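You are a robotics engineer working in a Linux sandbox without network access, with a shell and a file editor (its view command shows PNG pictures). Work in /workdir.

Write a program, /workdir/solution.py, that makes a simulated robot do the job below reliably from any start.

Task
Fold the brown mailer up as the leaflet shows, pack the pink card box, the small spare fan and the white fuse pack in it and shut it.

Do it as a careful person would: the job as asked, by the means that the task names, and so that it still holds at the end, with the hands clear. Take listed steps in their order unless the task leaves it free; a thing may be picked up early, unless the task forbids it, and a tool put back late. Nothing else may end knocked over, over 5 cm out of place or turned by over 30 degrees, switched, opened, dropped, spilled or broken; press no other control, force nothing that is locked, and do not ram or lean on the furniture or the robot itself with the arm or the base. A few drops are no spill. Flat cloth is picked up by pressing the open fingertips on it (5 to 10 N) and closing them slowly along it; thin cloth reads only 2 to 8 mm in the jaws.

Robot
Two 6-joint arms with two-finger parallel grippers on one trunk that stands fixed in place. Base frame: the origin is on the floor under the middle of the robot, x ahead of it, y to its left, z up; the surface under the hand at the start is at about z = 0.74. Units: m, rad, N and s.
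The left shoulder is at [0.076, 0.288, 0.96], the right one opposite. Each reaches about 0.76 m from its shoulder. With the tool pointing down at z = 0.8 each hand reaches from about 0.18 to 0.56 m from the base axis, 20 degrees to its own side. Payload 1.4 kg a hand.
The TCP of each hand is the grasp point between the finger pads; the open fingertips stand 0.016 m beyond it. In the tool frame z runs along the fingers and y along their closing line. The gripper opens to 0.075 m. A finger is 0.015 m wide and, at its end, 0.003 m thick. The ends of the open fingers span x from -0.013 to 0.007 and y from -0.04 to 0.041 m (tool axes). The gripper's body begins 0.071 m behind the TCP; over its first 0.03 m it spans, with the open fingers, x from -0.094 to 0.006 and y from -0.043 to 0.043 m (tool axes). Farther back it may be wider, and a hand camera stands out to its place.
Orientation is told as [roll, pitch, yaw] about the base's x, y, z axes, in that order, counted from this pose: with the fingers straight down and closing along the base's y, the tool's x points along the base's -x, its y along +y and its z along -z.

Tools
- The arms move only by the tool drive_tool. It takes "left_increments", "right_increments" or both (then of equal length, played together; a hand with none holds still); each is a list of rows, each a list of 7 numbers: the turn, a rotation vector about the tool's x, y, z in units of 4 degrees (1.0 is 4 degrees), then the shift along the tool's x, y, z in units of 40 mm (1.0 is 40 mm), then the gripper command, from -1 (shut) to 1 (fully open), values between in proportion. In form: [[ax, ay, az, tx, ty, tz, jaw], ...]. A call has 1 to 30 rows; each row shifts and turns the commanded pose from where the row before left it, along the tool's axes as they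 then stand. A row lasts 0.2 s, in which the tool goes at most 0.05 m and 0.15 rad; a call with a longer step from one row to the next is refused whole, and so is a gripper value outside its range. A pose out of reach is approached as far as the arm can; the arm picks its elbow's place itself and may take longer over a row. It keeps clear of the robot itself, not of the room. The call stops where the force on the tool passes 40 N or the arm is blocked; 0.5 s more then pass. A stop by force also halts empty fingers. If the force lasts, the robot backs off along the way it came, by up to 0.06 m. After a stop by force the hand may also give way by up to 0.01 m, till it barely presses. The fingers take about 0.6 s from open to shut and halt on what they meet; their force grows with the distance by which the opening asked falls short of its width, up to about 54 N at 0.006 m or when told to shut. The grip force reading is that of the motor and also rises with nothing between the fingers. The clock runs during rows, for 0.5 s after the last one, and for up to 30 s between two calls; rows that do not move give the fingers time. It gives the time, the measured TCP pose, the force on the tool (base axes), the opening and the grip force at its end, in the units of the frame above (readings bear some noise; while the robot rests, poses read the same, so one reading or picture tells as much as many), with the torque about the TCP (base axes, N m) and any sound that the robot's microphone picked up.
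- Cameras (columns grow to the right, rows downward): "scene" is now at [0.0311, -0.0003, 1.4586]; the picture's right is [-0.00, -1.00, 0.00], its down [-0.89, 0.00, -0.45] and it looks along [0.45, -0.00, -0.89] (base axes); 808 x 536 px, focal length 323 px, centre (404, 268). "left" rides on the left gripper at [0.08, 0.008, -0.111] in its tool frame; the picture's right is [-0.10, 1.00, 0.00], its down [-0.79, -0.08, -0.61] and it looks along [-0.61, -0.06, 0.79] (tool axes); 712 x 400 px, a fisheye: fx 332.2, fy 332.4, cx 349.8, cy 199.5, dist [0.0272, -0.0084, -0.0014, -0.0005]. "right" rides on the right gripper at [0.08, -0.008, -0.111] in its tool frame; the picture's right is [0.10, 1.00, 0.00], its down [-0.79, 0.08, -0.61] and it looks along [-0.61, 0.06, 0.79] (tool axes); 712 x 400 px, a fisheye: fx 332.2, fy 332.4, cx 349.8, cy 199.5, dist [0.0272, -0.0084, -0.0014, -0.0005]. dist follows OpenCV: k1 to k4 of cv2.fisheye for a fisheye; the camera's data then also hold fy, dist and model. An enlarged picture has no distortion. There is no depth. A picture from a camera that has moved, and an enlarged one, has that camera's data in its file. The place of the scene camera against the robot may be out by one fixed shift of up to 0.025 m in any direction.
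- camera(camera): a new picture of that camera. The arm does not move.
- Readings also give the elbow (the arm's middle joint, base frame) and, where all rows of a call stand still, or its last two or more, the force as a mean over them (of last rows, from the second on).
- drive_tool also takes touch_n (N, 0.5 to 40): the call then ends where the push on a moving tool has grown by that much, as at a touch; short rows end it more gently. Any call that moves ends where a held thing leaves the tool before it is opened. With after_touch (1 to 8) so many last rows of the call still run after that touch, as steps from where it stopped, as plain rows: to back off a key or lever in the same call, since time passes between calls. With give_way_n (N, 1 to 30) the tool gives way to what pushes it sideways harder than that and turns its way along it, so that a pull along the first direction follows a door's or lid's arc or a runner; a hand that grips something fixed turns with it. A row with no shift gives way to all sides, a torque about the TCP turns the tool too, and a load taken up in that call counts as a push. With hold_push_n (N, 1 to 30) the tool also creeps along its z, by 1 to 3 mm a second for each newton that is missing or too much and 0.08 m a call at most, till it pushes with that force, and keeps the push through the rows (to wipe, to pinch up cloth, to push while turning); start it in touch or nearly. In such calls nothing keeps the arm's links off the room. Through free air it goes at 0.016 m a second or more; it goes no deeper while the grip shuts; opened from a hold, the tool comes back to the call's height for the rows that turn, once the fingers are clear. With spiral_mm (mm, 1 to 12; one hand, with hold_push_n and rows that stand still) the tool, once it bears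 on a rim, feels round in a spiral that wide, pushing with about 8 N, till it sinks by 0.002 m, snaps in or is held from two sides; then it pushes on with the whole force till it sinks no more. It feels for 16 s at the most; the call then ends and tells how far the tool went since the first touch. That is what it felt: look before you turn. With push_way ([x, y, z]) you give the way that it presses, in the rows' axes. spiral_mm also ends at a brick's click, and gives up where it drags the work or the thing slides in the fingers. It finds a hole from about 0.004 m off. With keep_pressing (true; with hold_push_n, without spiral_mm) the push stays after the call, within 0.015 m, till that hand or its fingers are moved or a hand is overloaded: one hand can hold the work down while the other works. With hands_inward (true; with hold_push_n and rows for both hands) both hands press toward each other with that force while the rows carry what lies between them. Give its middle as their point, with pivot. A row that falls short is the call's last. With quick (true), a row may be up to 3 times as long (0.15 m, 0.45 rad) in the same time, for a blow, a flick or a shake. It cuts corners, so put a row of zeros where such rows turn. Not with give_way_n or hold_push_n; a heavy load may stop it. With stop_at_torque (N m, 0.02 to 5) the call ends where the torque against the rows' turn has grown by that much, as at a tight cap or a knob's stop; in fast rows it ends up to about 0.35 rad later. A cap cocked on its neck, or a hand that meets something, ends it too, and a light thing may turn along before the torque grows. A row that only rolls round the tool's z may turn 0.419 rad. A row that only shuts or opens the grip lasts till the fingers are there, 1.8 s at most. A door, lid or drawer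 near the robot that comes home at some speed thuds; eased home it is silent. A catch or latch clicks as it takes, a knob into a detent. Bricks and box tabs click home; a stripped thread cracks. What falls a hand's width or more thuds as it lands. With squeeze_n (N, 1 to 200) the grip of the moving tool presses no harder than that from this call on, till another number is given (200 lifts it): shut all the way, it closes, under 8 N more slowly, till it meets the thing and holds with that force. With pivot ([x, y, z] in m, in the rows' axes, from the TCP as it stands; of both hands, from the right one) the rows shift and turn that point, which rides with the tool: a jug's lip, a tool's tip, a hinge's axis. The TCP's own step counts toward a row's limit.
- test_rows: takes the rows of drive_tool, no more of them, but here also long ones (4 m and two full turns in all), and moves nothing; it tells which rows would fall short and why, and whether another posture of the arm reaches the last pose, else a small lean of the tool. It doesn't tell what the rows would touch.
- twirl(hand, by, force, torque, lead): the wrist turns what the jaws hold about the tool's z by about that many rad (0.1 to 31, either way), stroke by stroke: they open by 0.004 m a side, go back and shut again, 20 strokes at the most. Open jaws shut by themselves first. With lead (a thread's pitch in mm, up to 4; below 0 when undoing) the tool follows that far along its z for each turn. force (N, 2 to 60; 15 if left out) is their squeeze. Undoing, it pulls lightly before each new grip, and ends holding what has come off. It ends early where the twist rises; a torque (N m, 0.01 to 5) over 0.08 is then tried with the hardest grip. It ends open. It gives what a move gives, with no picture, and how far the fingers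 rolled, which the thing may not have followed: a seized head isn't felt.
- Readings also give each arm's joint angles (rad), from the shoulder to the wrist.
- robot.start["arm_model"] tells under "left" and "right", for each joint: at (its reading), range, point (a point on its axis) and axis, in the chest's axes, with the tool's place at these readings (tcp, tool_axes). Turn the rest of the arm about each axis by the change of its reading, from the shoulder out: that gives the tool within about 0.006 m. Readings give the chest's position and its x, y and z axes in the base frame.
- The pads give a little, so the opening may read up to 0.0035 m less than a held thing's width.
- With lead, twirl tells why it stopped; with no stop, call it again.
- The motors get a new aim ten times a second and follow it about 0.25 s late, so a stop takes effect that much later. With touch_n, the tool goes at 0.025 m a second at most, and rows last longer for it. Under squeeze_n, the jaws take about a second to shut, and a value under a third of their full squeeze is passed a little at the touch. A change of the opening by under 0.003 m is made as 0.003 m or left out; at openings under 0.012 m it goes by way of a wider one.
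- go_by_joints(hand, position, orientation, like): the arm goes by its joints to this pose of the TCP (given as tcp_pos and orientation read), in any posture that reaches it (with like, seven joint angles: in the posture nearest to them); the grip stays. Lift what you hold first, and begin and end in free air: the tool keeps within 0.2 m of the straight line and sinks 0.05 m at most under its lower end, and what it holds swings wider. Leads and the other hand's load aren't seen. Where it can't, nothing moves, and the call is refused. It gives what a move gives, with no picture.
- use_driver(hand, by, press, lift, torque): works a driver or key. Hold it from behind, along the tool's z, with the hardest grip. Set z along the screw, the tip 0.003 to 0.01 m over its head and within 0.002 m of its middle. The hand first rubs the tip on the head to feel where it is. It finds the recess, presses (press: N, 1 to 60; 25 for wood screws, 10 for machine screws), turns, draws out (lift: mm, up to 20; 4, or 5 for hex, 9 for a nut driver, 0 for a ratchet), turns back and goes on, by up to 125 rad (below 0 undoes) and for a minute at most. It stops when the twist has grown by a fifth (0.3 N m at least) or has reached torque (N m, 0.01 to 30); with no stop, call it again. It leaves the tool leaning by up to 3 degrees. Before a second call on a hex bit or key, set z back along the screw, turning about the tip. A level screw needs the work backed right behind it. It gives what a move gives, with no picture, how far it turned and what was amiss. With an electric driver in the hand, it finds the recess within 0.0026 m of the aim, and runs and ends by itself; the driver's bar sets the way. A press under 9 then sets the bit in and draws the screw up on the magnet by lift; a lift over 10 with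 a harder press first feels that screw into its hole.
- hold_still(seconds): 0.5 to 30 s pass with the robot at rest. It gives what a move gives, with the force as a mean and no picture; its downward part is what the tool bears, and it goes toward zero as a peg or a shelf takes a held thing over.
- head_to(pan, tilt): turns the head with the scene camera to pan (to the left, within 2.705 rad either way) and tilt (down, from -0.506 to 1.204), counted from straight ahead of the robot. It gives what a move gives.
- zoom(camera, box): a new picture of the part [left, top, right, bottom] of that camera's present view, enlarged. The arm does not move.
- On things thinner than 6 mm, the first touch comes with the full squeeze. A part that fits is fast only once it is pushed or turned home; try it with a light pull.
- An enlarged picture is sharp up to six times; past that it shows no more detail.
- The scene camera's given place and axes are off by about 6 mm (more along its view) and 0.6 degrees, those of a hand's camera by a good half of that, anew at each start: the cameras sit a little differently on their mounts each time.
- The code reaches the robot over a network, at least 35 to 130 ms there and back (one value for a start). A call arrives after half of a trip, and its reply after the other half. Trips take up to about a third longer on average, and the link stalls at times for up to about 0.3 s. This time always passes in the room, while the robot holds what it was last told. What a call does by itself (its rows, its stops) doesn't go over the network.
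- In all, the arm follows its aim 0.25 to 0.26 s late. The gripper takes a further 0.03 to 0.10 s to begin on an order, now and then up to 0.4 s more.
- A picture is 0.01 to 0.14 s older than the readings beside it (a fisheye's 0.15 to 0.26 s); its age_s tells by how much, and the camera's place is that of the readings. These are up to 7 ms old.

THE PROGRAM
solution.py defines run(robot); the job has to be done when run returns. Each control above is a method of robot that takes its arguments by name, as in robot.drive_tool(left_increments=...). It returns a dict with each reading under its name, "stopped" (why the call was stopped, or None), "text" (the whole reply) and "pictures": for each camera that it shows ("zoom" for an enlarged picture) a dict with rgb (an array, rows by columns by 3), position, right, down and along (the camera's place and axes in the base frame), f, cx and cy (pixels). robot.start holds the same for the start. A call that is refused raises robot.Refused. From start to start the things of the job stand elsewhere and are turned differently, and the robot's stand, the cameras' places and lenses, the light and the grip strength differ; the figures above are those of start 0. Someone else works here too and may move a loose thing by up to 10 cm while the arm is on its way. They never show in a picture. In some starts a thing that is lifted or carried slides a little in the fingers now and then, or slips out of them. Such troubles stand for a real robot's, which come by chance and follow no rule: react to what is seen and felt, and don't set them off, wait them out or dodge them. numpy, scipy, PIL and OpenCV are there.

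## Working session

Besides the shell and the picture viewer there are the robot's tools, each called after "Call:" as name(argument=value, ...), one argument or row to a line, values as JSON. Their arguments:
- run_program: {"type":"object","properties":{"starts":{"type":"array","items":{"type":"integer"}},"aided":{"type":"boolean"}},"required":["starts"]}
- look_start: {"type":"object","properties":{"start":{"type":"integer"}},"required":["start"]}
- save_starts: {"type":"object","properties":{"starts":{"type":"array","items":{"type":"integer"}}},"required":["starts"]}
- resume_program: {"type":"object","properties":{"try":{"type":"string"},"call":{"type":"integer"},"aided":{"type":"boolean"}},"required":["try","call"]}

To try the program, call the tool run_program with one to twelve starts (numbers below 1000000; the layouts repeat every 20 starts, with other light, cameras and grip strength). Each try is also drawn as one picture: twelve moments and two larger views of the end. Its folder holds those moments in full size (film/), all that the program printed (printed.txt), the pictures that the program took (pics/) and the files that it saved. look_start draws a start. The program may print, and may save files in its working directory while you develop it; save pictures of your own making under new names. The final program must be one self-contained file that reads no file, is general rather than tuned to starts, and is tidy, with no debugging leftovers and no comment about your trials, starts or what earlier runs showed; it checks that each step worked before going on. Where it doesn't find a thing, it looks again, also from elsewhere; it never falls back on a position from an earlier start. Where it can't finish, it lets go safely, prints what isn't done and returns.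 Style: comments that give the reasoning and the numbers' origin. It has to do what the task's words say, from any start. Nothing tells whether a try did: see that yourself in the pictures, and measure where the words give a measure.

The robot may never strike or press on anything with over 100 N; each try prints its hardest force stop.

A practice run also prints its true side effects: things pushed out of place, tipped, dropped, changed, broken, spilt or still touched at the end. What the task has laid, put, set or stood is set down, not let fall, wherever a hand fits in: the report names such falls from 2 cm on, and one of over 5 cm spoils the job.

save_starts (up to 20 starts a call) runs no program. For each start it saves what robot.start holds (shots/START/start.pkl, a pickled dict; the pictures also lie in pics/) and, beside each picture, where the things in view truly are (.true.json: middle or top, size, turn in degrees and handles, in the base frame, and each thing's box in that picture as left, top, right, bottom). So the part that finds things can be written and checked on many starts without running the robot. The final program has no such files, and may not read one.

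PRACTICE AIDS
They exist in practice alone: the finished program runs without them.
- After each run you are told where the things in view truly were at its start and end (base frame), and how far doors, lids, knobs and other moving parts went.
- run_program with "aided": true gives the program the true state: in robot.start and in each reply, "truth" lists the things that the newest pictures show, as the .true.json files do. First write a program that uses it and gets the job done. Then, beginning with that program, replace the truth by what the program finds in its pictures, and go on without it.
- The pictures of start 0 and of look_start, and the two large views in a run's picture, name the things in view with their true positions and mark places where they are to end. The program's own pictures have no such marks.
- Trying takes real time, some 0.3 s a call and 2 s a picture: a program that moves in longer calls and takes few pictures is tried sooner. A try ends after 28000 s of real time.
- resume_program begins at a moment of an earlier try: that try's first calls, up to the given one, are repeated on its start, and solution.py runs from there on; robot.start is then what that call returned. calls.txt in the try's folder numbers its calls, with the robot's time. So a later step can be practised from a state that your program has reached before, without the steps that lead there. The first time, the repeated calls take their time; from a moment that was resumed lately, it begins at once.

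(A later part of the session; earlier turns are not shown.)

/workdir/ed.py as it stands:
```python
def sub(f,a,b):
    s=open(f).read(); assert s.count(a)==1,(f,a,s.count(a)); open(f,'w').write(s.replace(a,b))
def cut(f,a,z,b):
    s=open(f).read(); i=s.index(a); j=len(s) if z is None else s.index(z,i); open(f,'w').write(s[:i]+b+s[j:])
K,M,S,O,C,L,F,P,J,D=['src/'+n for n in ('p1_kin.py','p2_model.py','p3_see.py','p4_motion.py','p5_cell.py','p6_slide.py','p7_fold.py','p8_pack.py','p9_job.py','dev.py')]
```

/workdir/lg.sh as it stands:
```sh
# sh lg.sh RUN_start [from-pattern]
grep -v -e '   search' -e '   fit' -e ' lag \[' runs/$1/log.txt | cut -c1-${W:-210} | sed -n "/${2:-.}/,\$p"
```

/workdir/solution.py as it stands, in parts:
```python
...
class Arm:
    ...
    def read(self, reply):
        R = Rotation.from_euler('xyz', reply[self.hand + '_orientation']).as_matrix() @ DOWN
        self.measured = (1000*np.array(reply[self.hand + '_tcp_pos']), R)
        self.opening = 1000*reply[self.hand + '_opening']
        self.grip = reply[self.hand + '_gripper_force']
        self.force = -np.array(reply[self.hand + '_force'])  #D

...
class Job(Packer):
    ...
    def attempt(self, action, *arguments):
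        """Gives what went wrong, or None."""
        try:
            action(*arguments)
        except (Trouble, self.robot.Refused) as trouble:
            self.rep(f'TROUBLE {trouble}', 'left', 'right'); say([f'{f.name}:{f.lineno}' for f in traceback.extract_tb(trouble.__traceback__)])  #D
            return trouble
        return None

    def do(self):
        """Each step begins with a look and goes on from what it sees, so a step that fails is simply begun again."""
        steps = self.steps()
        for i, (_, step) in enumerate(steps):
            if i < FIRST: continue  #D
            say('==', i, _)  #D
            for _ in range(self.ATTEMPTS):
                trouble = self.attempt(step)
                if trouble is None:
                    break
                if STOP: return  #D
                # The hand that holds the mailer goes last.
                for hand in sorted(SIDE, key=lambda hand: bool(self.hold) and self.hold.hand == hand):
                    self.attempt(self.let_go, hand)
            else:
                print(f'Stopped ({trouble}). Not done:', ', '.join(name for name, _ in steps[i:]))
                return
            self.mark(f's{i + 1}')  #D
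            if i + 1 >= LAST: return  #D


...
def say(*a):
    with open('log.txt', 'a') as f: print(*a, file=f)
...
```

```bash
cd /workdir; sh lg.sh 100_start205; python3 build.py; wc solution.py; sed -n 1,25p solution.py; cat build.py
```

```text
== 6 fold the left side
   seen #2 wrong0 n195 x=459(-14.7) y=39(-3.2) yaw=-102(-1.5)
   seen #3 wrong0 n118 x=459(-14.8) y=38(-3.6) yaw=-102(-1.5)
919 pinched wall r[85,-3,26] g8.6 F[-2,3,-1] x=474 y=42 yaw=-101 front=88 beL=-14 back=88 lid=-18 innerR=99 topR=81 beR=90 outerR=90 feR=90
934 carried r[85,0,28] g8.6 F[0,2,0] x=479 y=-56 z=2 yaw=-80
   held [459.5 -61.8 -80.7]
   seen #4 wrong30 n191 x=464(-15.3) y=-59(-3.2) yaw=-81(-0.9) back=91(+2.0) lid=-22(-4.0)
956 back_earL top l[59,30,20] g0.0 F[-2,1,-2] x=475 y=-58 beL=148
   seen #5 wrong33 n215 x=459(-15.5) y=-62(-3.4) yaw=-81(-1.2) beL=85(-0.7) back=89(+0.7) lid=-19(-0.1)
995 front_earL top l[56,-33,29] g0.0 F[-2,3,-2] feL=152 beL=86
   seen #6 wrong0 n219 x=459(-15.2) y=-63(-4.0) yaw=-81(-1.0) feL=88(-1.2) back=89(+0.8) lid=-19(-0.2)
MARK earsL 1015.4
   seen #7 wrong0 n212 x=451(-16.0) y=-64(-4.1) yaw=-81(-0.6) outerL=37(-29.0) back=88(-0.7) lid=-17(+2.0)
1050 flap x=467 y=-60 feL=89 outerL=66
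MARK flapL 1051.5
1066 side up outerL=86 topL=4 beL=89 innerL=4
1071 roll 90 z=0 outerL=90 topL=77 innerL=10
1075 roll 160 topL=99 innerL=56
1079 squeeze (31.6, 59.3) l[86,6,20] g8.6 F[3,-3,0] topL=71 innerL=109
1083 light (10.3, 58.5) l[85,5,19] g9.2 F[0,0,1] 
1084 drag 12 (11.0, 58.9) l[85,3,15] g9.2 F[0,0,-12] topL=78 innerL=102
   NOTE heard: click
1086 drag 16 (10.7, 58.9) l[85,1,14] g9.2 F[0,0,-16] topL=80 innerL=100
   seen #8 wrong0 n169 x=451(-16.1) y=-64(-3.8) yaw=-81(-1.0) outerL=90(+0.1) topL=81(+0.8) innerL=99(-0.1) back=89(+0.0) lid=-18(+1.0)
MARK s7 1101.4
2077 lines; long: []
dev words: []
  2076  12880 106460 solution.py
"""Folds the brown mailer, packs the card box, the fan and the fuse pack in it and shuts it.

Lengths are in mm, forces in N and angles in degrees; only joint angles and rotation vectors are
in rad. The mailer's frame lies on the table under the middle of its base: u runs to the right as
seen from the front wall, v toward the lid.

Two facts shape nearly every step. The arms are soft and their readings are off by about 10 mm, so
they are first calibrated against the flat blank, and forces are set by commanding the deflection
that goes with them. And a crease springs back: held at an angle A it comes to rest near
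0.65 (A - 11), so whatever has to stand upright by itself is first folded to 145 or more.
"""
import functools
import itertools
import re

import cv2
import numpy as np
from scipy.optimize import least_squares, nnls
from scipy.spatial.transform import Rotation

SIDE = {'left': 1, 'right': -1}
TABLE = 740.0


class Trouble(Exception):
import glob,re,sys
parts=[''.join(l for l in open(f) if not l.rstrip().endswith('#D')).strip('\n') for f in sorted(glob.glob('src/p[1-9]*.py'))]
s='\n\n\n'.join(parts)+'\n'
open(sys.argv[1] if len(sys.argv)>1 else 'solution.py','w').write(s)
print(len(s.split('\n')),'lines; long:',[(i+1,len(l)) for i,l in enumerate(s.split('\n')) if len(l)>120])
print('dev words:',re.findall(r'\bsay\(|\.rep\(|\.mark\(|\.seen\(|\.check\(|\.found\(|\.calibrated\(|NOW|truth|#D',s))
```

```bash
cd /workdir; python3 - <<'E'
from ed import *
sub(J,'''        """Gives what went wrong, or None."""
        try:
            action(*arguments)
        except (Trouble, self.robot.Refused) as trouble:''','''        """Gives what went wrong, or None. A fit to a picture that shows too little ends in a ValueError."""
        try:
            action(*arguments)
        except (Trouble, self.robot.Refused, ValueError) as trouble:''')
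sub(J,"""        for i, (_, step) in enumerate(steps):
            if i < FIRST: continue  #D
            say('==', i, _)  #D""","""        for i, (_, step) in enumerate(steps):
            if i < FIRST: continue  #D
            say('==', i, _)  #D""")
E
python3 build.py; python3 - <<'E'
import ast,re,collections
s=open('solution.py').read(); t=ast.parse(s)
cnt=collections.Counter(re.findall(r'[A-Za-z_]\w*',re.sub(r'#.*','',s)))
for n in ast.walk(t):
    if isinstance(n,(ast.FunctionDef,ast.ClassDef)) and cnt[n.name]<2: print('unused def',n.name)
    if isinstance(n,ast.FunctionDef):
        st={x.id for x in ast.walk(n) if isinstance(x,ast.Name) and isinstance(x.ctx,ast.Store)}|{a.arg for a in n.args.args}
        ld={x.id for x in ast.walk(n) if isinstance(x,ast.Name) and isinstance(x.ctx,ast.Load)}
        u=st-ld-{'_','self'}
        if u: print(n.name,n.lineno,u)
at={x.attr for x in ast.walk(t) if isinstance(x,ast.Attribute) and isinstance(x.ctx,ast.Store)}-{x.attr for x in ast.walk(t) if isinstance(x,ast.Attribute) and isinstance(x.ctx,ast.Load)}
print('attrs',at)
g={x.id for n in t.body if isinstance(n,ast.Assign) for x in ast.walk(n) if isinstance(x,ast.Name) and isinstance(x.ctx,ast.Store)}
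print([k for k in g if cnt[k]<2])
print(re.findall(r'.*\b(?:trial|start \d|earlier|run\b|practice|debug).*',s))
E
```

```text
2077 lines; long: []
dev words: []
unused def run
attrs {'grip'}
[]
['def run(robot):']
```

```bash
cd /workdir; python3 - <<'E'
from ed import *
sub(O,"        self.grip = reply[self.hand + '_gripper_force']\n","")
E
python3 build.py; grep -n "\.grip\b" solution.py src/dev.py; rm -rf old/src_101; cp -r src old/src_101; cp solution.py old/final_101.py; python3 -c "import solution"
```

```text
2076 lines; long: []
dev words: []
```

Call:
run_program(
  starts=[1000,1001,1002,1003,1004,1005,1006,1007,1008,1009,1010,1011],
  aided=false,
)

```text
start 1000: the program ran to its end; ended at 1400 s after 504 calls; force stops 0; side effects: none; picture: runs/101_start1000/film.png
truly, at the start (base frame, m): brown mailer middle [0.323, -0.016, 0.741], turned -94.0 degrees; pink card box middle [0.43, -0.286, 0.748], turned 121.0 degrees; brown mailer inside top [0.327, -0.016, 0.743], turned -94.0 degrees; small spare fan middle [0.427, 0.31, 0.748], turned -158.0 degrees; white fuse pack middle [0.508, -0.228, 0.748], turned 112.0 degrees; brown mailer left outer wall middle [0.331, 0.104, 0.741], turned to -0.0 degrees (shut 90.0, open 0.0); brown mailer left wall top middle [0.333, 0.138, 0.741], turned to -0.0 degrees (shut 90.0, open 0.0); brown mailer left inner wall middle [0.335, 0.172, 0.741], turned to -0.0 degrees (shut 90.0, open 0.0); brown mailer left front ear middle [0.249, 0.096, 0.741], turned to -0.0 degrees (shut 90.0, open 0.0); brown mailer left back ear middle [0.412, 0.086, 0.741], turned to 0.0 degrees (shut 90.0, open 0.0); brown mailer front wall middle [0.241, -0.011, 0.741], turned to -0.0 degrees (shut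 90.0, open 0.0); brown mailer back wall middle [0.406, -0.021, 0.741], turned to -0.0 degrees (shut 90.0, open 0.0); brown mailer left lid wing middle [0.494, 0.073, 0.741], turned to 0.0 degrees (shut 90.0, open 0.0); brown mailer lid middle [0.487, -0.027, 0.741], turned to -0.0 degrees (shut 90.0, open 0.0); brown mailer right front ear middle [0.235, -0.118, 0.741], turned to -0.0 degrees (shut 90.0, open 0.0); brown mailer right outer wall middle [0.316, -0.136, 0.741], turned to -0.0 degrees (shut 90.0, open 0.0)
truly, at the end (base frame, m): brown mailer middle [0.451, 0.006, 0.741], turned -136.0 degrees; small spare fan middle [0.48, 0.035, 0.751], turned -45.0 degrees
truly, parts that move: brown mailer left outer wall turns from 90 (shut) to 0 (open) degrees: -0 at the start, -0 to 90.3 on the way, 89.6 at the end; brown mailer left wall top turns from 90 (shut) to 0 (open) degrees: -0 at the start, -0 to 99.1 on the way, 81.2 at the end; brown mailer left inner wall turns from 90 (shut) to 0 (open) degrees: -0 at the start, -0 to 111.4 on the way, 98.1 at the end; brown mailer left front ear turns from 90 (shut) to 0 (open) degrees: -0 at the start, -8.6 to 153.9 on the way, 89.5 at the end; brown mailer left back ear turns from 90 (shut) to 0 (open) degrees: 0 at the start, -62.1 to 153.1 on the way, 89.5 at the end; brown mailer front wall turns from 90 (shut) to 0 (open) degrees: -0 at the start, -0 to 139.1 on the way, 89.2 at the end; brown mailer back wall turns from 90 (shut) to 0 (open) degrees: -0 at the start, -0.1 to 147.5 on the way, 91.2 at the end; brown mailer left lid wing turns from 90 (shut) to 0 (open) degrees: 0 at the start, 0 to 148.7 on the way, 89.1 at the end

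start 1001: the program ran to its end; ended at 1848 s after 680 calls; force stops 0; side effects: none; picture: runs/101_start1001/film.png
truly, at the start (base frame, m): brown mailer middle [0.552, -0.088, 0.741], turned 70.0 degrees; pink card box middle [0.397, -0.379, 0.748], turned -32.0 degrees; brown mailer inside top [0.548, -0.087, 0.743], turned 70.0 degrees; small spare fan middle [0.401, 0.22, 0.748], turned -72.0 degrees; white fuse pack middle [0.638, -0.361, 0.748], turned -39.0 degrees; brown mailer tuck flap middle [0.324, -0.007, 0.741], turned to -0.0 degrees (shut 90.0, open 0.0); brown mailer lid middle [0.397, -0.033, 0.741], turned to -0.0 degrees (shut 90.0, open 0.0); brown mailer right lid wing middle [0.431, 0.061, 0.741], turned to 0.0 degrees (shut 90.0, open 0.0); brown mailer left lid wing middle [0.364, -0.127, 0.741], turned to 0.0 degrees (shut 90.0, open 0.0); brown mailer left back ear middle [0.439, -0.162, 0.741], turned to 0.0 degrees (shut 90.0, open 0.0); brown mailer left inner wall middle [0.489, -0.266, 0.741], turned to -0.0 degrees (shut 90.0, open 0.0); brown mailer left wall top middle [0.501, -0.234, 0.741], turned to -0.0 degrees (shut 90.0, open 0.0); brown mailer back wall middle [0.474, -0.06, 0.741], turned to -0.0 degrees (shut 90.0, open 0.0); brown mailer left outer wall middle [0.512, -0.201, 0.741], turned to -0.0 degrees (shut 90.0, open 0.0); brown mailer right back ear middle [0.511, 0.041, 0.741], turned to 0.0 degrees (shut 90.0, open 0.0); brown mailer left front ear middle [0.593, -0.216, 0.741], turned to -0.0 degrees (shut 90.0, open 0.0)
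truly, at the end (base frame, m): brown mailer middle [0.452, 0.007, 0.741], turned -138.0 degrees; small spare fan middle [0.483, 0.034, 0.751], turned -48.0 degrees
truly, parts that move: brown mailer tuck flap turns from 90 (shut) to 0 (open) degrees: -0 at the start, -0 to 125.5 on the way, 88.1 at the end; brown mailer lid turns from 90 (shut) to 0 (open) degrees: -0 at the start, -60.7 to 91.5 on the way, 91.4 at the end; brown mailer right lid wing turns from 90 (shut) to 0 (open) degrees: 0 at the start, 0 to 148.7 on the way, 89.1 at the end; brown mailer left lid wing turns from 90 (shut) to 0 (open) degrees: 0 at the start, 0 to 145.6 on the way, 89.1 at the end; brown mailer left back ear turns from 90 (shut) to 0 (open) degrees: 0 at the start, -70 to 145.5 on the way, 89.5 at the end; brown mailer left inner wall turns from 90 (shut) to 0 (open) degrees: -0 at the start, -1.4 to 110.6 on the way, 98.1 at the end; brown mailer left wall top turns from 90 (shut) to 0 (open) degrees: -0 at the start, -1.2 to 98 on the way, 81.2 at the end; brown mailer back wall turns from 90 (shut) to 0 (open) degrees: -0 at the start, -0.7 to 148.6 on the way, 91.2 at the end

start 1002: the program ran to its end; ended at 1465 s after 529 calls; force stops 0; side effects: none; picture: runs/101_start1002/film.png
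truly, at the start (base frame, m): brown mailer middle [0.496, -0.114, 0.741], turned -109.0 degrees; pink card box middle [0.568, -0.359, 0.748], turned 101.0 degrees; brown mailer inside top [0.5, -0.116, 0.743], turned -109.0 degrees; small spare fan middle [0.45, 0.184, 0.748], turned 99.0 degrees; white fuse pack middle [0.49, -0.401, 0.748], turned -113.0 degrees; brown mailer left front ear middle [0.455, 0.014, 0.741], turned to -0.0 degrees (shut 90.0, open 0.0); brown mailer front wall middle [0.418, -0.087, 0.741], turned to 0.0 degrees (shut 90.0, open 0.0); brown mailer right front ear middle [0.383, -0.189, 0.741], turned to -0.0 degrees (shut 90.0, open 0.0); brown mailer left outer wall middle [0.536, -0.001, 0.741], turned to -0.0 degrees (shut 90.0, open 0.0); brown mailer left wall top middle [0.547, 0.032, 0.741], turned to -0.0 degrees (shut 90.0, open 0.0); brown mailer left inner wall middle [0.558, 0.064, 0.741], turned to -0.0 degrees (shut 90.0, open 0.0); brown mailer right outer wall middle [0.456, -0.227, 0.741], turned to -0.0 degrees (shut 90.0, open 0.0); brown mailer right inner wall middle [0.433, -0.292, 0.741], turned to -0.0 degrees (shut 90.0, open 0.0); brown mailer left back ear middle [0.608, -0.04, 0.741], turned to 0.0 degrees (shut 90.0, open 0.0); brown mailer right wall top middle [0.445, -0.26, 0.741], turned to -0.0 degrees (shut 90.0, open 0.0); brown mailer back wall middle [0.574, -0.142, 0.741], turned to -0.0 degrees (shut 90.0, open 0.0)
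truly, at the end (base frame, m): small spare fan middle [0.484, 0.038, 0.751], turned -133.0 degrees
truly, parts that move: brown mailer left front ear turns from 90 (shut) to 0 (open) degrees: -0 at the start, -4.1 to 157.4 on the way, 89.5 at the end; brown mailer front wall turns from 90 (shut) to 0 (open) degrees: 0 at the start, 0 to 136.8 on the way, 89.2 at the end; brown mailer right front ear turns from 90 (shut) to 0 (open) degrees: -0 at the start, -4.1 to 158.1 on the way, 89.4 at the end; brown mailer left outer wall turns from 90 (shut) to 0 (open) degrees: -0 at the start, -0 to 90.3 on the way, 89.6 at the end; brown mailer left wall top turns from 90 (shut) to 0 (open) degrees: -0 at the start, -0 to 99.2 on the way, 81.1 at the end; brown mailer left inner wall turns from 90 (shut) to 0 (open) degrees: -0 at the start, -0 to 112.4 on the way, 98.2 at the end; brown mailer right outer wall turns from 90 (shut) to 0 (open) degrees: -0 at the start, -0 to 90.4 on the way, 89.6 at the end; brown mailer right inner wall turns from 90 (shut) to 0 (open) degrees: -0 at the start, -0 to 103 on the way, 96.8 at the end

start 1003: the program ran to its end; ended at 1416 s after 509 calls; force stops 0; side effects: none; picture: runs/101_start1003/film.png
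truly, at the start (base frame, m): brown mailer middle [0.374, 0.048, 0.741], turned -145.0 degrees; pink card box middle [0.598, -0.217, 0.748], turned -46.0 degrees; brown mailer inside top [0.376, 0.045, 0.743], turned -145.0 degrees; small spare fan middle [0.437, 0.296, 0.748], turned -111.0 degrees; white fuse pack middle [0.377, -0.276, 0.748], turned 155.0 degrees; brown mailer right back ear middle [0.332, -0.08, 0.741], turned to 0.0 degrees (shut 90.0, open 0.0); brown mailer right lid wing middle [0.385, -0.144, 0.741], turned to 0.0 degrees (shut 90.0, open 0.0); brown mailer right wall top middle [0.246, -0.04, 0.741], turned to -0.0 degrees (shut 90.0, open 0.0); brown mailer right outer wall middle [0.275, -0.02, 0.741], turned to -0.0 degrees (shut 90.0, open 0.0); brown mailer right inner wall middle [0.219, -0.06, 0.741], turned to -0.0 degrees (shut 90.0, open 0.0); brown mailer back wall middle [0.421, -0.021, 0.741], turned to -0.0 degrees (shut 90.0, open 0.0); brown mailer lid middle [0.467, -0.087, 0.741], turned to -0.0 degrees (shut 90.0, open 0.0); brown mailer front wall middle [0.327, 0.116, 0.741], turned to 0.0 degrees (shut 90.0, open 0.0); brown mailer right front ear middle [0.239, 0.054, 0.741], turned to -0.0 degrees (shut 90.0, open 0.0); brown mailer tuck flap middle [0.512, -0.151, 0.741], turned to -0.0 degrees (shut 90.0, open 0.0); brown mailer left front ear middle [0.416, 0.176, 0.741], turned to -0.0 degrees (shut 90.0, open 0.0)
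truly, at the end (base frame, m): brown mailer middle [0.452, 0.009, 0.741], turned -136.0 degrees; small spare fan middle [0.482, 0.036, 0.751], turned -46.0 degrees
truly, parts that move: brown mailer right back ear turns from 90 (shut) to 0 (open) degrees: 0 at the start, -30.1 to 141.4 on the way, 89.5 at the end; brown mailer right lid wing turns from 90 (shut) to 0 (open) degrees: 0 at the start, 0 to 149.6 on the way, 89.1 at the end; brown mailer right wall top turns from 90 (shut) to 0 (open) degrees: -0 at the start, -0 to 91.2 on the way, 77.8 at the end; brown mailer right outer wall turns from 90 (shut) to 0 (open) degrees: -0 at the start, -0 to 90.4 on the way, 89.7 at the end; brown mailer right inner wall turns from 90 (shut) to 0 (open) degrees: -0 at the start, -0 to 112.7 on the way, 101.4 at the end; brown mailer back wall turns from 90 (shut) to 0 (open) degrees: -0 at the start, -0 to 144.5 on the way, 91.2 at the end; brown mailer lid turns from 90 (shut) to 0 (open) degrees: -0 at the start, -47.8 to 91.5 on the way, 91.4 at the end; brown mailer front wall turns from 90 (shut) to 0 (open) degrees: 0 at the start, 0 to 138.4 on the way, 89.2 at the end

start 1004: the program ran to its end; ended at 1372 s after 499 calls; force stops 0; side effects: none; picture: runs/101_start1004/film.png
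truly, at the start (base frame, m): brown mailer middle [0.486, -0.054, 0.741], turned -121.0 degrees; pink card box middle [0.372, -0.32, 0.748], turned 64.0 degrees; brown mailer inside top [0.489, -0.056, 0.743], turned -121.0 degrees; small spare fan middle [0.439, 0.221, 0.748], turned 102.0 degrees; white fuse pack middle [0.474, -0.374, 0.748], turned 49.0 degrees; brown mailer right inner wall middle [0.388, -0.216, 0.741], turned to -0.0 degrees (shut 90.0, open 0.0); brown mailer right wall top middle [0.406, -0.186, 0.741], turned to -0.0 degrees (shut 90.0, open 0.0); brown mailer right outer wall middle [0.424, -0.157, 0.741], turned to -0.0 degrees (shut 90.0, open 0.0); brown mailer front wall middle [0.415, -0.011, 0.741], turned to 0.0 degrees (shut 90.0, open 0.0); brown mailer right front ear middle [0.36, -0.104, 0.741], turned to -0.0 degrees (shut 90.0, open 0.0); brown mailer right back ear middle [0.5, -0.188, 0.741], turned to 0.0 degrees (shut 90.0, open 0.0); brown mailer left front ear middle [0.471, 0.081, 0.741], turned to -0.0 degrees (shut 90.0, open 0.0); brown mailer right lid wing middle [0.575, -0.224, 0.741], turned to 0.0 degrees (shut 90.0, open 0.0); brown mailer left outer wall middle [0.547, 0.049, 0.741], turned to -0.0 degrees (shut 90.0, open 0.0); brown mailer back wall middle [0.557, -0.096, 0.741], turned to -0.0 degrees (shut 90.0, open 0.0); brown mailer left wall top middle [0.565, 0.079, 0.741], turned to -0.0 degrees (shut 90.0, open 0.0)
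truly, at the end (base frame, m): brown mailer middle [0.459, 0.006, 0.741], turned -136.0 degrees; small spare fan middle [0.49, 0.035, 0.751], turned -136.0 degrees
truly, parts that move: brown mailer right inner wall turns from 90 (shut) to 0 (open) degrees: -0 at the start, -0 to 110.4 on the way, 98.2 at the end; brown mailer right wall top turns from 90 (shut) to 0 (open) degrees: -0 at the start, -0 to 98.8 on the way, 81.1 at the end; brown mailer right outer wall turns from 90 (shut) to 0 (open) degrees: -0 at the start, -0 to 90.4 on the way, 89.6 at the end; brown mailer front wall turns from 90 (shut) to 0 (open) degrees: 0 at the start, 0 to 138.4 on the way, 89.2 at the end; brown mailer right front ear turns from 90 (shut) to 0 (open) degrees: -0 at the start, -7.2 to 153.2 on the way, 89.5 at the end; brown mailer right back ear turns from 90 (shut) to 0 (open) degrees: 0 at the start, -64.4 to 152.1 on the way, 89.5 at the end; brown mailer left front ear turns from 90 (shut) to 0 (open) degrees: -0 at the start, -7.2 to 152.8 on the way, 89.5 at the end; brown mailer right lid wing turns from 90 (shut) to 0 (open) degrees: 0 at the start, 0 to 145.2 on the way, 89.1 at the end

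start 1005: the program ran to its end; ended at 1581 s after 570 calls; force stops 0; side effects: none; picture: runs/101_start1005/film.png
truly, at the start (base frame, m): brown mailer middle [0.531, 0.004, 0.741], turned 63.0 degrees; pink card box middle [0.449, -0.449, 0.748], turned 75.0 degrees; brown mailer inside top [0.528, 0.006, 0.743], turned 63.0 degrees; small spare fan middle [0.471, 0.259, 0.748], turned -20.0 degrees; white fuse pack middle [0.481, -0.349, 0.748], turned 32.0 degrees; brown mailer left inner wall middle [0.446, -0.164, 0.741], turned to -0.0 degrees (shut 90.0, open 0.0); brown mailer left wall top middle [0.462, -0.134, 0.741], turned to -0.0 degrees (shut 90.0, open 0.0); brown mailer left back ear middle [0.41, -0.055, 0.741], turned to 0.0 degrees (shut 90.0, open 0.0); brown mailer left outer wall middle [0.477, -0.103, 0.741], turned to -0.0 degrees (shut 90.0, open 0.0); brown mailer left lid wing middle [0.34, -0.011, 0.741], turned to 0.0 degrees (shut 90.0, open 0.0); brown mailer left front ear middle [0.556, -0.129, 0.741], turned to -0.0 degrees (shut 90.0, open 0.0); brown mailer right lid wing middle [0.43, 0.167, 0.741], turned to 0.0 degrees (shut 90.0, open 0.0); brown mailer back wall middle [0.457, 0.042, 0.741], turned to -0.0 degrees (shut 90.0, open 0.0); brown mailer tuck flap middle [0.315, 0.113, 0.741], turned to -0.0 degrees (shut 90.0, open 0.0); brown mailer lid middle [0.385, 0.078, 0.741], turned to -0.0 degrees (shut 90.0, open 0.0); brown mailer right back ear middle [0.507, 0.137, 0.741], turned to 0.0 degrees (shut 90.0, open 0.0)
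truly, at the end (base frame, m): brown mailer middle [0.466, 0.015, 0.741], turned -137.0 degrees; small spare fan middle [0.497, 0.043, 0.751], turned 44.0 degrees
truly, parts that move: brown mailer left inner wall turns from 90 (shut) to 0 (open) degrees: -0 at the start, -0 to 106.3 on the way, 98.1 at the end; brown mailer left wall top turns from 90 (shut) to 0 (open) degrees: -0 at the start, -0 to 99.1 on the way, 81.2 at the end; brown mailer left back ear turns from 90 (shut) to 0 (open) degrees: 0 at the start, -51.6 to 141.6 on the way, 89.5 at the end; brown mailer left outer wall turns from 90 (shut) to 0 (open) degrees: -0 at the start, -0.1 to 90.4 on the way, 89.6 at the end; brown mailer left lid wing turns from 90 (shut) to 0 (open) degrees: 0 at the start, 0 to 147.6 on the way, 89.1 at the end; brown mailer left front ear turns from 90 (shut) to 0 (open) degrees: -0 at the start, -6.4 to 160.1 on the way, 89.5 at the end; brown mailer right lid wing turns from 90 (shut) to 0 (open) degrees: 0 at the start, 0 to 150.6 on the way, 89.1 at the end; brown mailer back wall turns from 90 (shut) to 0 (open) degrees: -0 at the start, -0.2 to 141.2 on the way, 91.2 at the end

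start 1006: the program ran to its end; ended at 1412 s after 507 calls; force stops 0; side effects: none; picture: runs/101_start1006/film.png
truly, at the start (base frame, m): brown mailer middle [0.467, -0.125, 0.741], turned -107.0 degrees; pink card box middle [0.669, -0.423, 0.748], turned 92.0 degrees; brown mailer inside top [0.471, -0.126, 0.743], turned -107.0 degrees; small spare fan middle [0.424, 0.159, 0.748], turned -3.0 degrees; white fuse pack middle [0.498, -0.367, 0.748], turned -152.0 degrees; brown mailer left front ear middle [0.42, 0.002, 0.741], turned to -0.0 degrees (shut 90.0, open 0.0); brown mailer right front ear middle [0.357, -0.204, 0.741], turned to -0.0 degrees (shut 90.0, open 0.0); brown mailer right inner wall middle [0.412, -0.305, 0.741], turned to -0.0 degrees (shut 90.0, open 0.0); brown mailer right wall top middle [0.422, -0.273, 0.741], turned to -0.0 degrees (shut 90.0, open 0.0); brown mailer front wall middle [0.388, -0.101, 0.741], turned to 0.0 degrees (shut 90.0, open 0.0); brown mailer right outer wall middle [0.432, -0.24, 0.741], turned to -0.0 degrees (shut 90.0, open 0.0); brown mailer left outer wall middle [0.502, -0.01, 0.741], turned to -0.0 degrees (shut 90.0, open 0.0); brown mailer left wall top middle [0.512, 0.023, 0.741], turned to -0.0 degrees (shut 90.0, open 0.0); brown mailer left inner wall middle [0.522, 0.056, 0.741], turned to -0.0 degrees (shut 90.0, open 0.0); brown mailer right back ear middle [0.514, -0.251, 0.741], turned to 0.0 degrees (shut 90.0, open 0.0); brown mailer back wall middle [0.546, -0.149, 0.741], turned to -0.0 degrees (shut 90.0, open 0.0)
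truly, at the end (base frame, m): small spare fan middle [0.479, 0.039, 0.751], turned 135.0 degrees
truly, parts that move: brown mailer left front ear turns from 90 (shut) to 0 (open) degrees: -0 at the start, -6.6 to 149.1 on the way, 89.5 at the end; brown mailer right front ear turns from 90 (shut) to 0 (open) degrees: -0 at the start, -6.6 to 157.3 on the way, 89.5 at the end; brown mailer right inner wall turns from 90 (shut) to 0 (open) degrees: -0 at the start, -0 to 110.3 on the way, 98 at the end; brown mailer right wall top turns from 90 (shut) to 0 (open) degrees: -0 at the start, -0 to 98.9 on the way, 81.2 at the end; brown mailer front wall turns from 90 (shut) to 0 (open) degrees: 0 at the start, 0 to 138.1 on the way, 89.2 at the end; brown mailer right outer wall turns from 90 (shut) to 0 (open) degrees: -0 at the start, -0 to 90.4 on the way, 89.6 at the end; brown mailer left outer wall turns from 90 (shut) to 0 (open) degrees: -0 at the start, -0 to 90.4 on the way, 89.6 at the end; brown mailer left wall top turns from 90 (shut) to 0 (open) degrees: -0 at the start, -0 to 99.4 on the way, 80.6 at the end

start 1007: the program ran to its end; ended at 1397 s after 502 calls; force stops 0; side effects: none; picture: runs/101_start1007/film.png
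truly, at the start (base frame, m): brown mailer middle [0.471, -0.017, 0.741], turned -84.0 degrees; pink card box middle [0.396, -0.326, 0.748], turned 34.0 degrees; brown mailer inside top [0.475, -0.017, 0.743], turned -84.0 degrees; small spare fan middle [0.555, 0.193, 0.748], turned 56.0 degrees; white fuse pack middle [0.508, -0.331, 0.748], turned 91.0 degrees; brown mailer right inner wall middle [0.49, -0.205, 0.741], turned to -0.0 degrees (shut 90.0, open 0.0); brown mailer right front ear middle [0.401, -0.132, 0.741], turned to -0.0 degrees (shut 90.0, open 0.0); brown mailer right wall top middle [0.487, -0.171, 0.741], turned to -0.0 degrees (shut 90.0, open 0.0); brown mailer left front ear middle [0.379, 0.082, 0.741], turned to -0.0 degrees (shut 90.0, open 0.0); brown mailer right outer wall middle [0.483, -0.136, 0.741], turned to -0.0 degrees (shut 90.0, open 0.0); brown mailer front wall middle [0.389, -0.026, 0.741], turned to 0.0 degrees (shut 90.0, open 0.0); brown mailer left outer wall middle [0.459, 0.102, 0.741], turned to -0.0 degrees (shut 90.0, open 0.0); brown mailer left wall top middle [0.455, 0.137, 0.741], turned to -0.0 degrees (shut 90.0, open 0.0); brown mailer left inner wall middle [0.451, 0.171, 0.741], turned to -0.0 degrees (shut 90.0, open 0.0); brown mailer right back ear middle [0.563, -0.116, 0.741], turned to 0.0 degrees (shut 90.0, open 0.0); brown mailer left back ear middle [0.541, 0.098, 0.741], turned to 0.0 degrees (shut 90.0, open 0.0)
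truly, at the end (base frame, m): small spare fan middle [0.491, 0.034, 0.751], turned -135.0 degrees
truly, parts that move: brown mailer right inner wall turns from 90 (shut) to 0 (open) degrees: -0 at the start, -0 to 104.5 on the way, 97.4 at the end; brown mailer right front ear turns from 90 (shut) to 0 (open) degrees: -0 at the start, -6.6 to 154.1 on the way, 89.5 at the end; brown mailer right wall top turns from 90 (shut) to 0 (open) degrees: -0 at the start, -0 to 99.3 on the way, 81.9 at the end; brown mailer left front ear turns from 90 (shut) to 0 (open) degrees: -0 at the start, -6.6 to 150.7 on the way, 89.5 at the end; brown mailer right outer wall turns from 90 (shut) to 0 (open) degrees: -0 at the start, -0 to 90.4 on the way, 89.6 at the end; brown mailer front wall turns from 90 (shut) to 0 (open) degrees: 0 at the start, 0 to 138.1 on the way, 89.2 at the end; brown mailer left outer wall turns from 90 (shut) to 0 (open) degrees: -0 at the start, -0 to 89.9 on the way, 89.6 at the end; brown mailer left wall top turns from 90 (shut) to 0 (open) degrees: -0 at the start, -0 to 98.5 on the way, 81.6 at the end

start 1008: the program ran to its end; ended at 1447 s after 539 calls; force stops 0; side effects: none; picture: runs/101_start1008/film.png
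truly, at the start (base frame, m): brown mailer middle [0.384, -0.037, 0.741], turned -81.0 degrees; pink card box middle [0.515, -0.38, 0.748], turned -46.0 degrees; brown mailer inside top [0.388, -0.036, 0.743], turned -81.0 degrees; small spare fan middle [0.302, 0.217, 0.748], turned -66.0 degrees; white fuse pack middle [0.579, -0.209, 0.748], turned 3.0 degrees; brown mailer left outer wall middle [0.364, 0.082, 0.741], turned to -0.0 degrees (shut 90.0, open 0.0); brown mailer left wall top middle [0.359, 0.116, 0.741], turned to -0.0 degrees (shut 90.0, open 0.0); brown mailer left front ear middle [0.286, 0.056, 0.741], turned to -0.0 degrees (shut 90.0, open 0.0); brown mailer left inner wall middle [0.353, 0.15, 0.741], turned to -0.0 degrees (shut 90.0, open 0.0); brown mailer right front ear middle [0.321, -0.156, 0.741], turned to -0.0 degrees (shut 90.0, open 0.0); brown mailer right inner wall middle [0.415, -0.223, 0.741], turned to -0.0 degrees (shut 90.0, open 0.0); brown mailer right wall top middle [0.41, -0.189, 0.741], turned to -0.0 degrees (shut 90.0, open 0.0); brown mailer left back ear middle [0.447, 0.083, 0.741], turned to 0.0 degrees (shut 90.0, open 0.0); brown mailer right outer wall middle [0.404, -0.155, 0.741], turned to -0.0 degrees (shut 90.0, open 0.0); brown mailer front wall middle [0.303, -0.05, 0.741], turned to 0.0 degrees (shut 90.0, open 0.0); brown mailer back wall middle [0.466, -0.023, 0.741], turned to -0.0 degrees (shut 90.0, open 0.0)
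truly, at the end (base frame, m): brown mailer middle [0.454, 0.008, 0.741], turned -135.0 degrees; small spare fan middle [0.482, 0.041, 0.751], turned 45.0 degrees
truly, parts that move: brown mailer left outer wall turns from 90 (shut) to 0 (open) degrees: -0 at the start, -0 to 90.4 on the way, 89.6 at the end; brown mailer left wall top turns from 90 (shut) to 0 (open) degrees: -0 at the start, -0.1 to 99 on the way, 81.2 at the end; brown mailer left front ear turns from 90 (shut) to 0 (open) degrees: -0 at the start, -7.6 to 156.1 on the way, 89.5 at the end; brown mailer left inner wall turns from 90 (shut) to 0 (open) degrees: -0 at the start, -0 to 110.1 on the way, 98.1 at the end; brown mailer right front ear turns from 90 (shut) to 0 (open) degrees: -0 at the start, -7.6 to 154.2 on the way, 89.5 at the end; brown mailer right inner wall turns from 90 (shut) to 0 (open) degrees: -0 at the start, -0 to 110.4 on the way, 98.3 at the end; brown mailer right wall top turns from 90 (shut) to 0 (open) degrees: -0 at the start, -0 to 99.3 on the way, 80.9 at the end; brown mailer left back ear turns from 90 (shut) to 0 (open) degrees: 0 at the start, -59.4 to 138.8 on the way, 89.4 at the end

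start 1009: the program ran to its end; ended at 1328 s after 482 calls; force stops 0; side effects: none; picture: runs/101_start1009/film.png
truly, at the start (base frame, m): brown mailer middle [0.414, -0.111, 0.741], turned -77.0 degrees; pink card box middle [0.468, -0.408, 0.748], turned 129.0 degrees; brown mailer inside top [0.418, -0.11, 0.743], turned -77.0 degrees; small spare fan middle [0.421, 0.352, 0.748], turned -177.0 degrees; white fuse pack middle [0.573, -0.284, 0.748], turned 74.0 degrees; brown mailer left front ear middle [0.311, -0.024, 0.741], turned to -0.0 degrees (shut 90.0, open 0.0); brown mailer left wall top middle [0.38, 0.04, 0.741], turned to -0.0 degrees (shut 90.0, open 0.0); brown mailer left inner wall middle [0.372, 0.073, 0.741], turned to -0.0 degrees (shut 90.0, open 0.0); brown mailer left outer wall middle [0.388, 0.006, 0.741], turned to -0.0 degrees (shut 90.0, open 0.0); brown mailer front wall middle [0.334, -0.129, 0.741], turned to 0.0 degrees (shut 90.0, open 0.0); brown mailer right front ear middle [0.359, -0.234, 0.741], turned to -0.0 degrees (shut 90.0, open 0.0); brown mailer left back ear middle [0.47, 0.012, 0.741], turned to 0.0 degrees (shut 90.0, open 0.0); brown mailer right outer wall middle [0.441, -0.228, 0.741], turned to -0.0 degrees (shut 90.0, open 0.0); brown mailer right wall top middle [0.449, -0.262, 0.741], turned to -0.0 degrees (shut 90.0, open 0.0); brown mailer right inner wall middle [0.456, -0.295, 0.741], turned to -0.0 degrees (shut 90.0, open 0.0); brown mailer back wall middle [0.495, -0.092, 0.741], turned to -0.0 degrees (shut 90.0, open 0.0)
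truly, at the end (base frame, m): brown mailer middle [0.468, 0.0, 0.741], turned -137.0 degrees; small spare fan middle [0.497, 0.028, 0.751], turned -47.0 degrees
truly, parts that move: brown mailer left front ear turns from 90 (shut) to 0 (open) degrees: -0 at the start, -8.1 to 153.7 on the way, 89.5 at the end; brown mailer left wall top turns from 90 (shut) to 0 (open) degrees: -0 at the start, -0 to 99.3 on the way, 80.7 at the end; brown mailer left inner wall turns from 90 (shut) to 0 (open) degrees: -0 at the start, -0 to 110 on the way, 98.7 at the end; brown mailer left outer wall turns from 90 (shut) to 0 (open) degrees: -0 at the start, -0 to 90.4 on the way, 89.6 at the end; brown mailer front wall turns from 90 (shut) to 0 (open) degrees: 0 at the start, 0 to 138.8 on the way, 89.2 at the end; brown mailer right front ear turns from 90 (shut) to 0 (open) degrees: -0 at the start, -8.1 to 151.6 on the way, 89.5 at the end; brown mailer left back ear turns from 90 (shut) to 0 (open) degrees: 0 at the start, -64.6 to 145.6 on the way, 89.5 at the end; brown mailer right outer wall turns from 90 (shut) to 0 (open) degrees: -0 at the start, -0 to 90.4 on the way, 89.6 at the end

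start 1010: the program ran to its end; ended at 1392 s after 493 calls; force stops 0; side effects: none; picture: runs/101_start1010/film.png
truly, at the start (base frame, m): brown mailer middle [0.425, -0.063, 0.741], turned -75.0 degrees; pink card box middle [0.544, -0.311, 0.748], turned 26.0 degrees; brown mailer inside top [0.429, -0.062, 0.743], turned -75.0 degrees; small spare fan middle [0.388, 0.278, 0.748], turned -22.0 degrees; white fuse pack middle [0.4, -0.336, 0.748], turned -26.0 degrees; brown mailer left wall top middle [0.385, 0.086, 0.741], turned to -0.0 degrees (shut 90.0, open 0.0); brown mailer left inner wall middle [0.376, 0.119, 0.741], turned to -0.0 degrees (shut 90.0, open 0.0); brown mailer left front ear middle [0.318, 0.019, 0.741], turned to -0.0 degrees (shut 90.0, open 0.0); brown mailer left outer wall middle [0.394, 0.053, 0.741], turned to -0.0 degrees (shut 90.0, open 0.0); brown mailer left back ear middle [0.476, 0.062, 0.741], turned to 0.0 degrees (shut 90.0, open 0.0); brown mailer front wall middle [0.345, -0.085, 0.741], turned to 0.0 degrees (shut 90.0, open 0.0); brown mailer right front ear middle [0.374, -0.188, 0.741], turned to -0.0 degrees (shut 90.0, open 0.0); brown mailer back wall middle [0.505, -0.042, 0.741], turned to -0.0 degrees (shut 90.0, open 0.0); brown mailer right outer wall middle [0.456, -0.179, 0.741], turned to -0.0 degrees (shut 90.0, open 0.0); brown mailer right wall top middle [0.465, -0.213, 0.741], turned to -0.0 degrees (shut 90.0, open 0.0); brown mailer right inner wall middle [0.474, -0.245, 0.741], turned to -0.0 degrees (shut 90.0, open 0.0)
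truly, at the end (base frame, m): brown mailer middle [0.444, 0.007, 0.741], turned -135.0 degrees; small spare fan middle [0.476, 0.038, 0.751], turned 45.0 degrees
truly, parts that move: brown mailer left wall top turns from 90 (shut) to 0 (open) degrees: -0 at the start, -0 to 99.2 on the way, 80.6 at the end; brown mailer left inner wall turns from 90 (shut) to 0 (open) degrees: -0 at the start, -0 to 110.8 on the way, 98.7 at the end; brown mailer left front ear turns from 90 (shut) to 0 (open) degrees: -0 at the start, -7.9 to 155.3 on the way, 89.5 at the end; brown mailer left outer wall turns from 90 (shut) to 0 (open) degrees: -0 at the start, -0 to 90.4 on the way, 89.6 at the end; brown mailer left back ear turns from 90 (shut) to 0 (open) degrees: 0 at the start, -71 to 144.1 on the way, 89.5 at the end; brown mailer front wall turns from 90 (shut) to 0 (open) degrees: 0 at the start, 0 to 138.7 on the way, 89.2 at the end; brown mailer right front ear turns from 90 (shut) to 0 (open) degrees: -0 at the start, -7.9 to 150.6 on the way, 89.5 at the end; brown mailer back wall turns from 90 (shut) to 0 (open) degrees: -0 at the start, -0 to 148.6 on the way, 91.2 at the end

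start 1011: the program ran to its end; ended at 1378 s after 489 calls; force stops 0; side effects: none; picture: runs/101_start1011/film.png
truly, at the start (base frame, m): brown mailer middle [0.397, -0.076, 0.741], turned -106.0 degrees; pink card box middle [0.51, -0.309, 0.748], turned 96.0 degrees; brown mailer inside top [0.4, -0.077, 0.743], turned -106.0 degrees; small spare fan middle [0.408, 0.207, 0.748], turned -53.0 degrees; white fuse pack middle [0.453, -0.454, 0.748], turned 42.0 degrees; brown mailer right inner wall middle [0.346, -0.258, 0.741], turned to -0.0 degrees (shut 90.0, open 0.0); brown mailer left front ear middle [0.347, 0.05, 0.741], turned to -0.0 degrees (shut 90.0, open 0.0); brown mailer right wall top middle [0.355, -0.225, 0.741], turned to -0.0 degrees (shut 90.0, open 0.0); brown mailer front wall middle [0.317, -0.054, 0.741], turned to 0.0 degrees (shut 90.0, open 0.0); brown mailer right outer wall middle [0.364, -0.191, 0.741], turned to -0.0 degrees (shut 90.0, open 0.0); brown mailer right back ear middle [0.446, -0.201, 0.741], turned to 0.0 degrees (shut 90.0, open 0.0); brown mailer left outer wall middle [0.429, 0.04, 0.741], turned to -0.0 degrees (shut 90.0, open 0.0); brown mailer right front ear middle [0.289, -0.158, 0.741], turned to -0.0 degrees (shut 90.0, open 0.0); brown mailer left wall top middle [0.438, 0.073, 0.741], turned to -0.0 degrees (shut 90.0, open 0.0); brown mailer left inner wall middle [0.447, 0.106, 0.741], turned to -0.0 degrees (shut 90.0, open 0.0); brown mailer right lid wing middle [0.528, -0.216, 0.741], turned to 0.0 degrees (shut 90.0, open 0.0)
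truly, at the end (base frame, m): brown mailer middle [0.463, 0.007, 0.741], turned -135.0 degrees; small spare fan middle [0.491, 0.04, 0.751], turned 46.0 degrees
truly, parts that move: brown mailer right inner wall turns from 90 (shut) to 0 (open) degrees: -0 at the start, -0 to 112.4 on the way, 98.7 at the end; brown mailer left front ear turns from 90 (shut) to 0 (open) degrees: -0 at the start, -9.1 to 154 on the way, 89.5 at the end; brown mailer right wall top turns from 90 (shut) to 0 (open) degrees: -0 at the start, -0 to 98.4 on the way, 80.5 at the end; brown mailer front wall turns from 90 (shut) to 0 (open) degrees: 0 at the start, 0 to 139.3 on the way, 89.2 at the end; brown mailer right outer wall turns from 90 (shut) to 0 (open) degrees: -0 at the start, -0 to 90.4 on the way, 89.6 at the end; brown mailer right back ear turns from 90 (shut) to 0 (open) degrees: 0 at the start, -46.6 to 145.3 on the way, 89.4 at the end; brown mailer left outer wall turns from 90 (shut) to 0 (open) degrees: -0 at the start, -0 to 90.2 on the way, 89.6 at the end; brown mailer right front ear turns from 90 (shut) to 0 (open) degrees: -0 at the start, -9.1 to 156 on the way, 89.5 at the end
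```

```bash
cd /workdir; for r in runs/101_*; do echo "$r: [$(cat $r/printed.txt | head -3)] $(grep -c . $r/calls.txt) $(ls $r/film | tr '\n' ' ' | cut -c1-200)"; done | cut -c1-260 | head -13; ls runs/101_start1000 ; ls runs/101_start1000/pics | tail -8; cat mont.py; head -5 runs/101_start1000/calls.txt
```

```text
runs/101_start1000: [] 504 00_0s.png 01_41s.png 02_90s.png 03_145s.png 04_257s.png 05_321s.png 06_508s.png 07_676s.png 08_834s.png 09_977s.png 10_1158s.png 11_1400s.png 
runs/101_start1001: [] 680 00_0s.png 01_47s.png 02_136s.png 03_231s.png 04_316s.png 05_503s.png 06_709s.png 07_892s.png 08_1241s.png 09_1428s.png 10_1717s.png 11_1848s.png 
runs/101_start1002: [] 529 00_0s.png 01_44s.png 02_90s.png 03_165s.png 04_244s.png 05_375s.png 06_585s.png 07_734s.png 08_911s.png 09_1035s.png 10_1236s.png 11_1465s.png 
runs/101_start1003: [] 509 00_0s.png 01_40s.png 02_96s.png 03_166s.png 04_237s.png 05_317s.png 06_501s.png 07_631s.png 08_789s.png 09_984s.png 10_1183s.png 11_1416s.png 
runs/101_start1004: [] 499 00_0s.png 01_43s.png 02_81s.png 03_149s.png 04_261s.png 05_332s.png 06_467s.png 07_660s.png 08_819s.png 09_981s.png 10_1133s.png 11_1372s.png 
runs/101_start1005: [] 570 00_0s.png 01_45s.png 02_97s.png 03_182s.png 04_260s.png 05_389s.png 06_602s.png 07_748s.png 08_924s.png 09_1146s.png 10_1345s.png 11_1581s.png 
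runs/101_start1006: [] 507 00_0s.png 01_46s.png 02_100s.png 03_165s.png 04_238s.png 05_354s.png 06_568s.png 07_749s.png 08_932s.png 09_995s.png 10_1162s.png 11_1412s.png 
runs/101_start1007: [] 502 00_0s.png 01_42s.png 02_88s.png 03_186s.png 04_259s.png 05_310s.png 06_464s.png 07_587s.png 08_740s.png 09_971s.png 10_1148s.png 11_1397s.png 
runs/101_start1008: [] 539 00_0s.png 01_43s.png 02_106s.png 03_200s.png 04_262s.png 05_334s.png 06_535s.png 07_675s.png 08_838s.png 09_999s.png 10_1216s.png 11_1447s.png 
runs/101_start1009: [] 482 00_0s.png 01_40s.png 02_76s.png 03_142s.png 04_241s.png 05_290s.png 06_454s.png 07_605s.png 08_758s.png 09_937s.png 10_1087s.png 11_1328s.png 
runs/101_start1010: [] 493 00_0s.png 01_41s.png 02_91s.png 03_164s.png 04_257s.png 05_332s.png 06_466s.png 07_618s.png 08_777s.png 09_966s.png 10_1150s.png 11_1392s.png 
runs/101_start1011: [] 489 00_0s.png 01_44s.png 02_81s.png 03_155s.png 04_248s.png 05_324s.png 06_457s.png 07_645s.png 08_811s.png 09_976s.png 10_1133s.png 11_1378s.png 
calls.txt
film
film.png
pics
printed.txt
solution.py
537_zoom.json
537_zoom.png
538_zoom.json
538_zoom.png
541_zoom.json
541_zoom.png
556_zoom.json
556_zoom.png
import sys,cv2,numpy as np
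n=int(sys.argv[1]); s=float(sys.argv[2]); W,H=int(808*s),int(536*s); o=[]
for f in sys.argv[3:]:
    a=cv2.imread(f); k=min(W/a.shape[1],H/a.shape[0]); a=cv2.resize(a,None,fx=k,fy=k,interpolation=cv2.INTER_AREA); z=np.zeros((H,W,3),'u1'); z[:min(H,a.shape[0]),:min(W,a.shape[1])]=a[:H,:W]; o.append(z)
while len(o)%n: o.append(o[0]*0)
cv2.imwrite('pics/a.png',np.vstack([np.hstack(o[i:i+n]) for i in range(0,len(o),n)]))
1 1.3 s head_to
2 1.3 s camera
3 7.8 s drive_tool
4 9.6 s drive_tool
5 9.7 s camera
```

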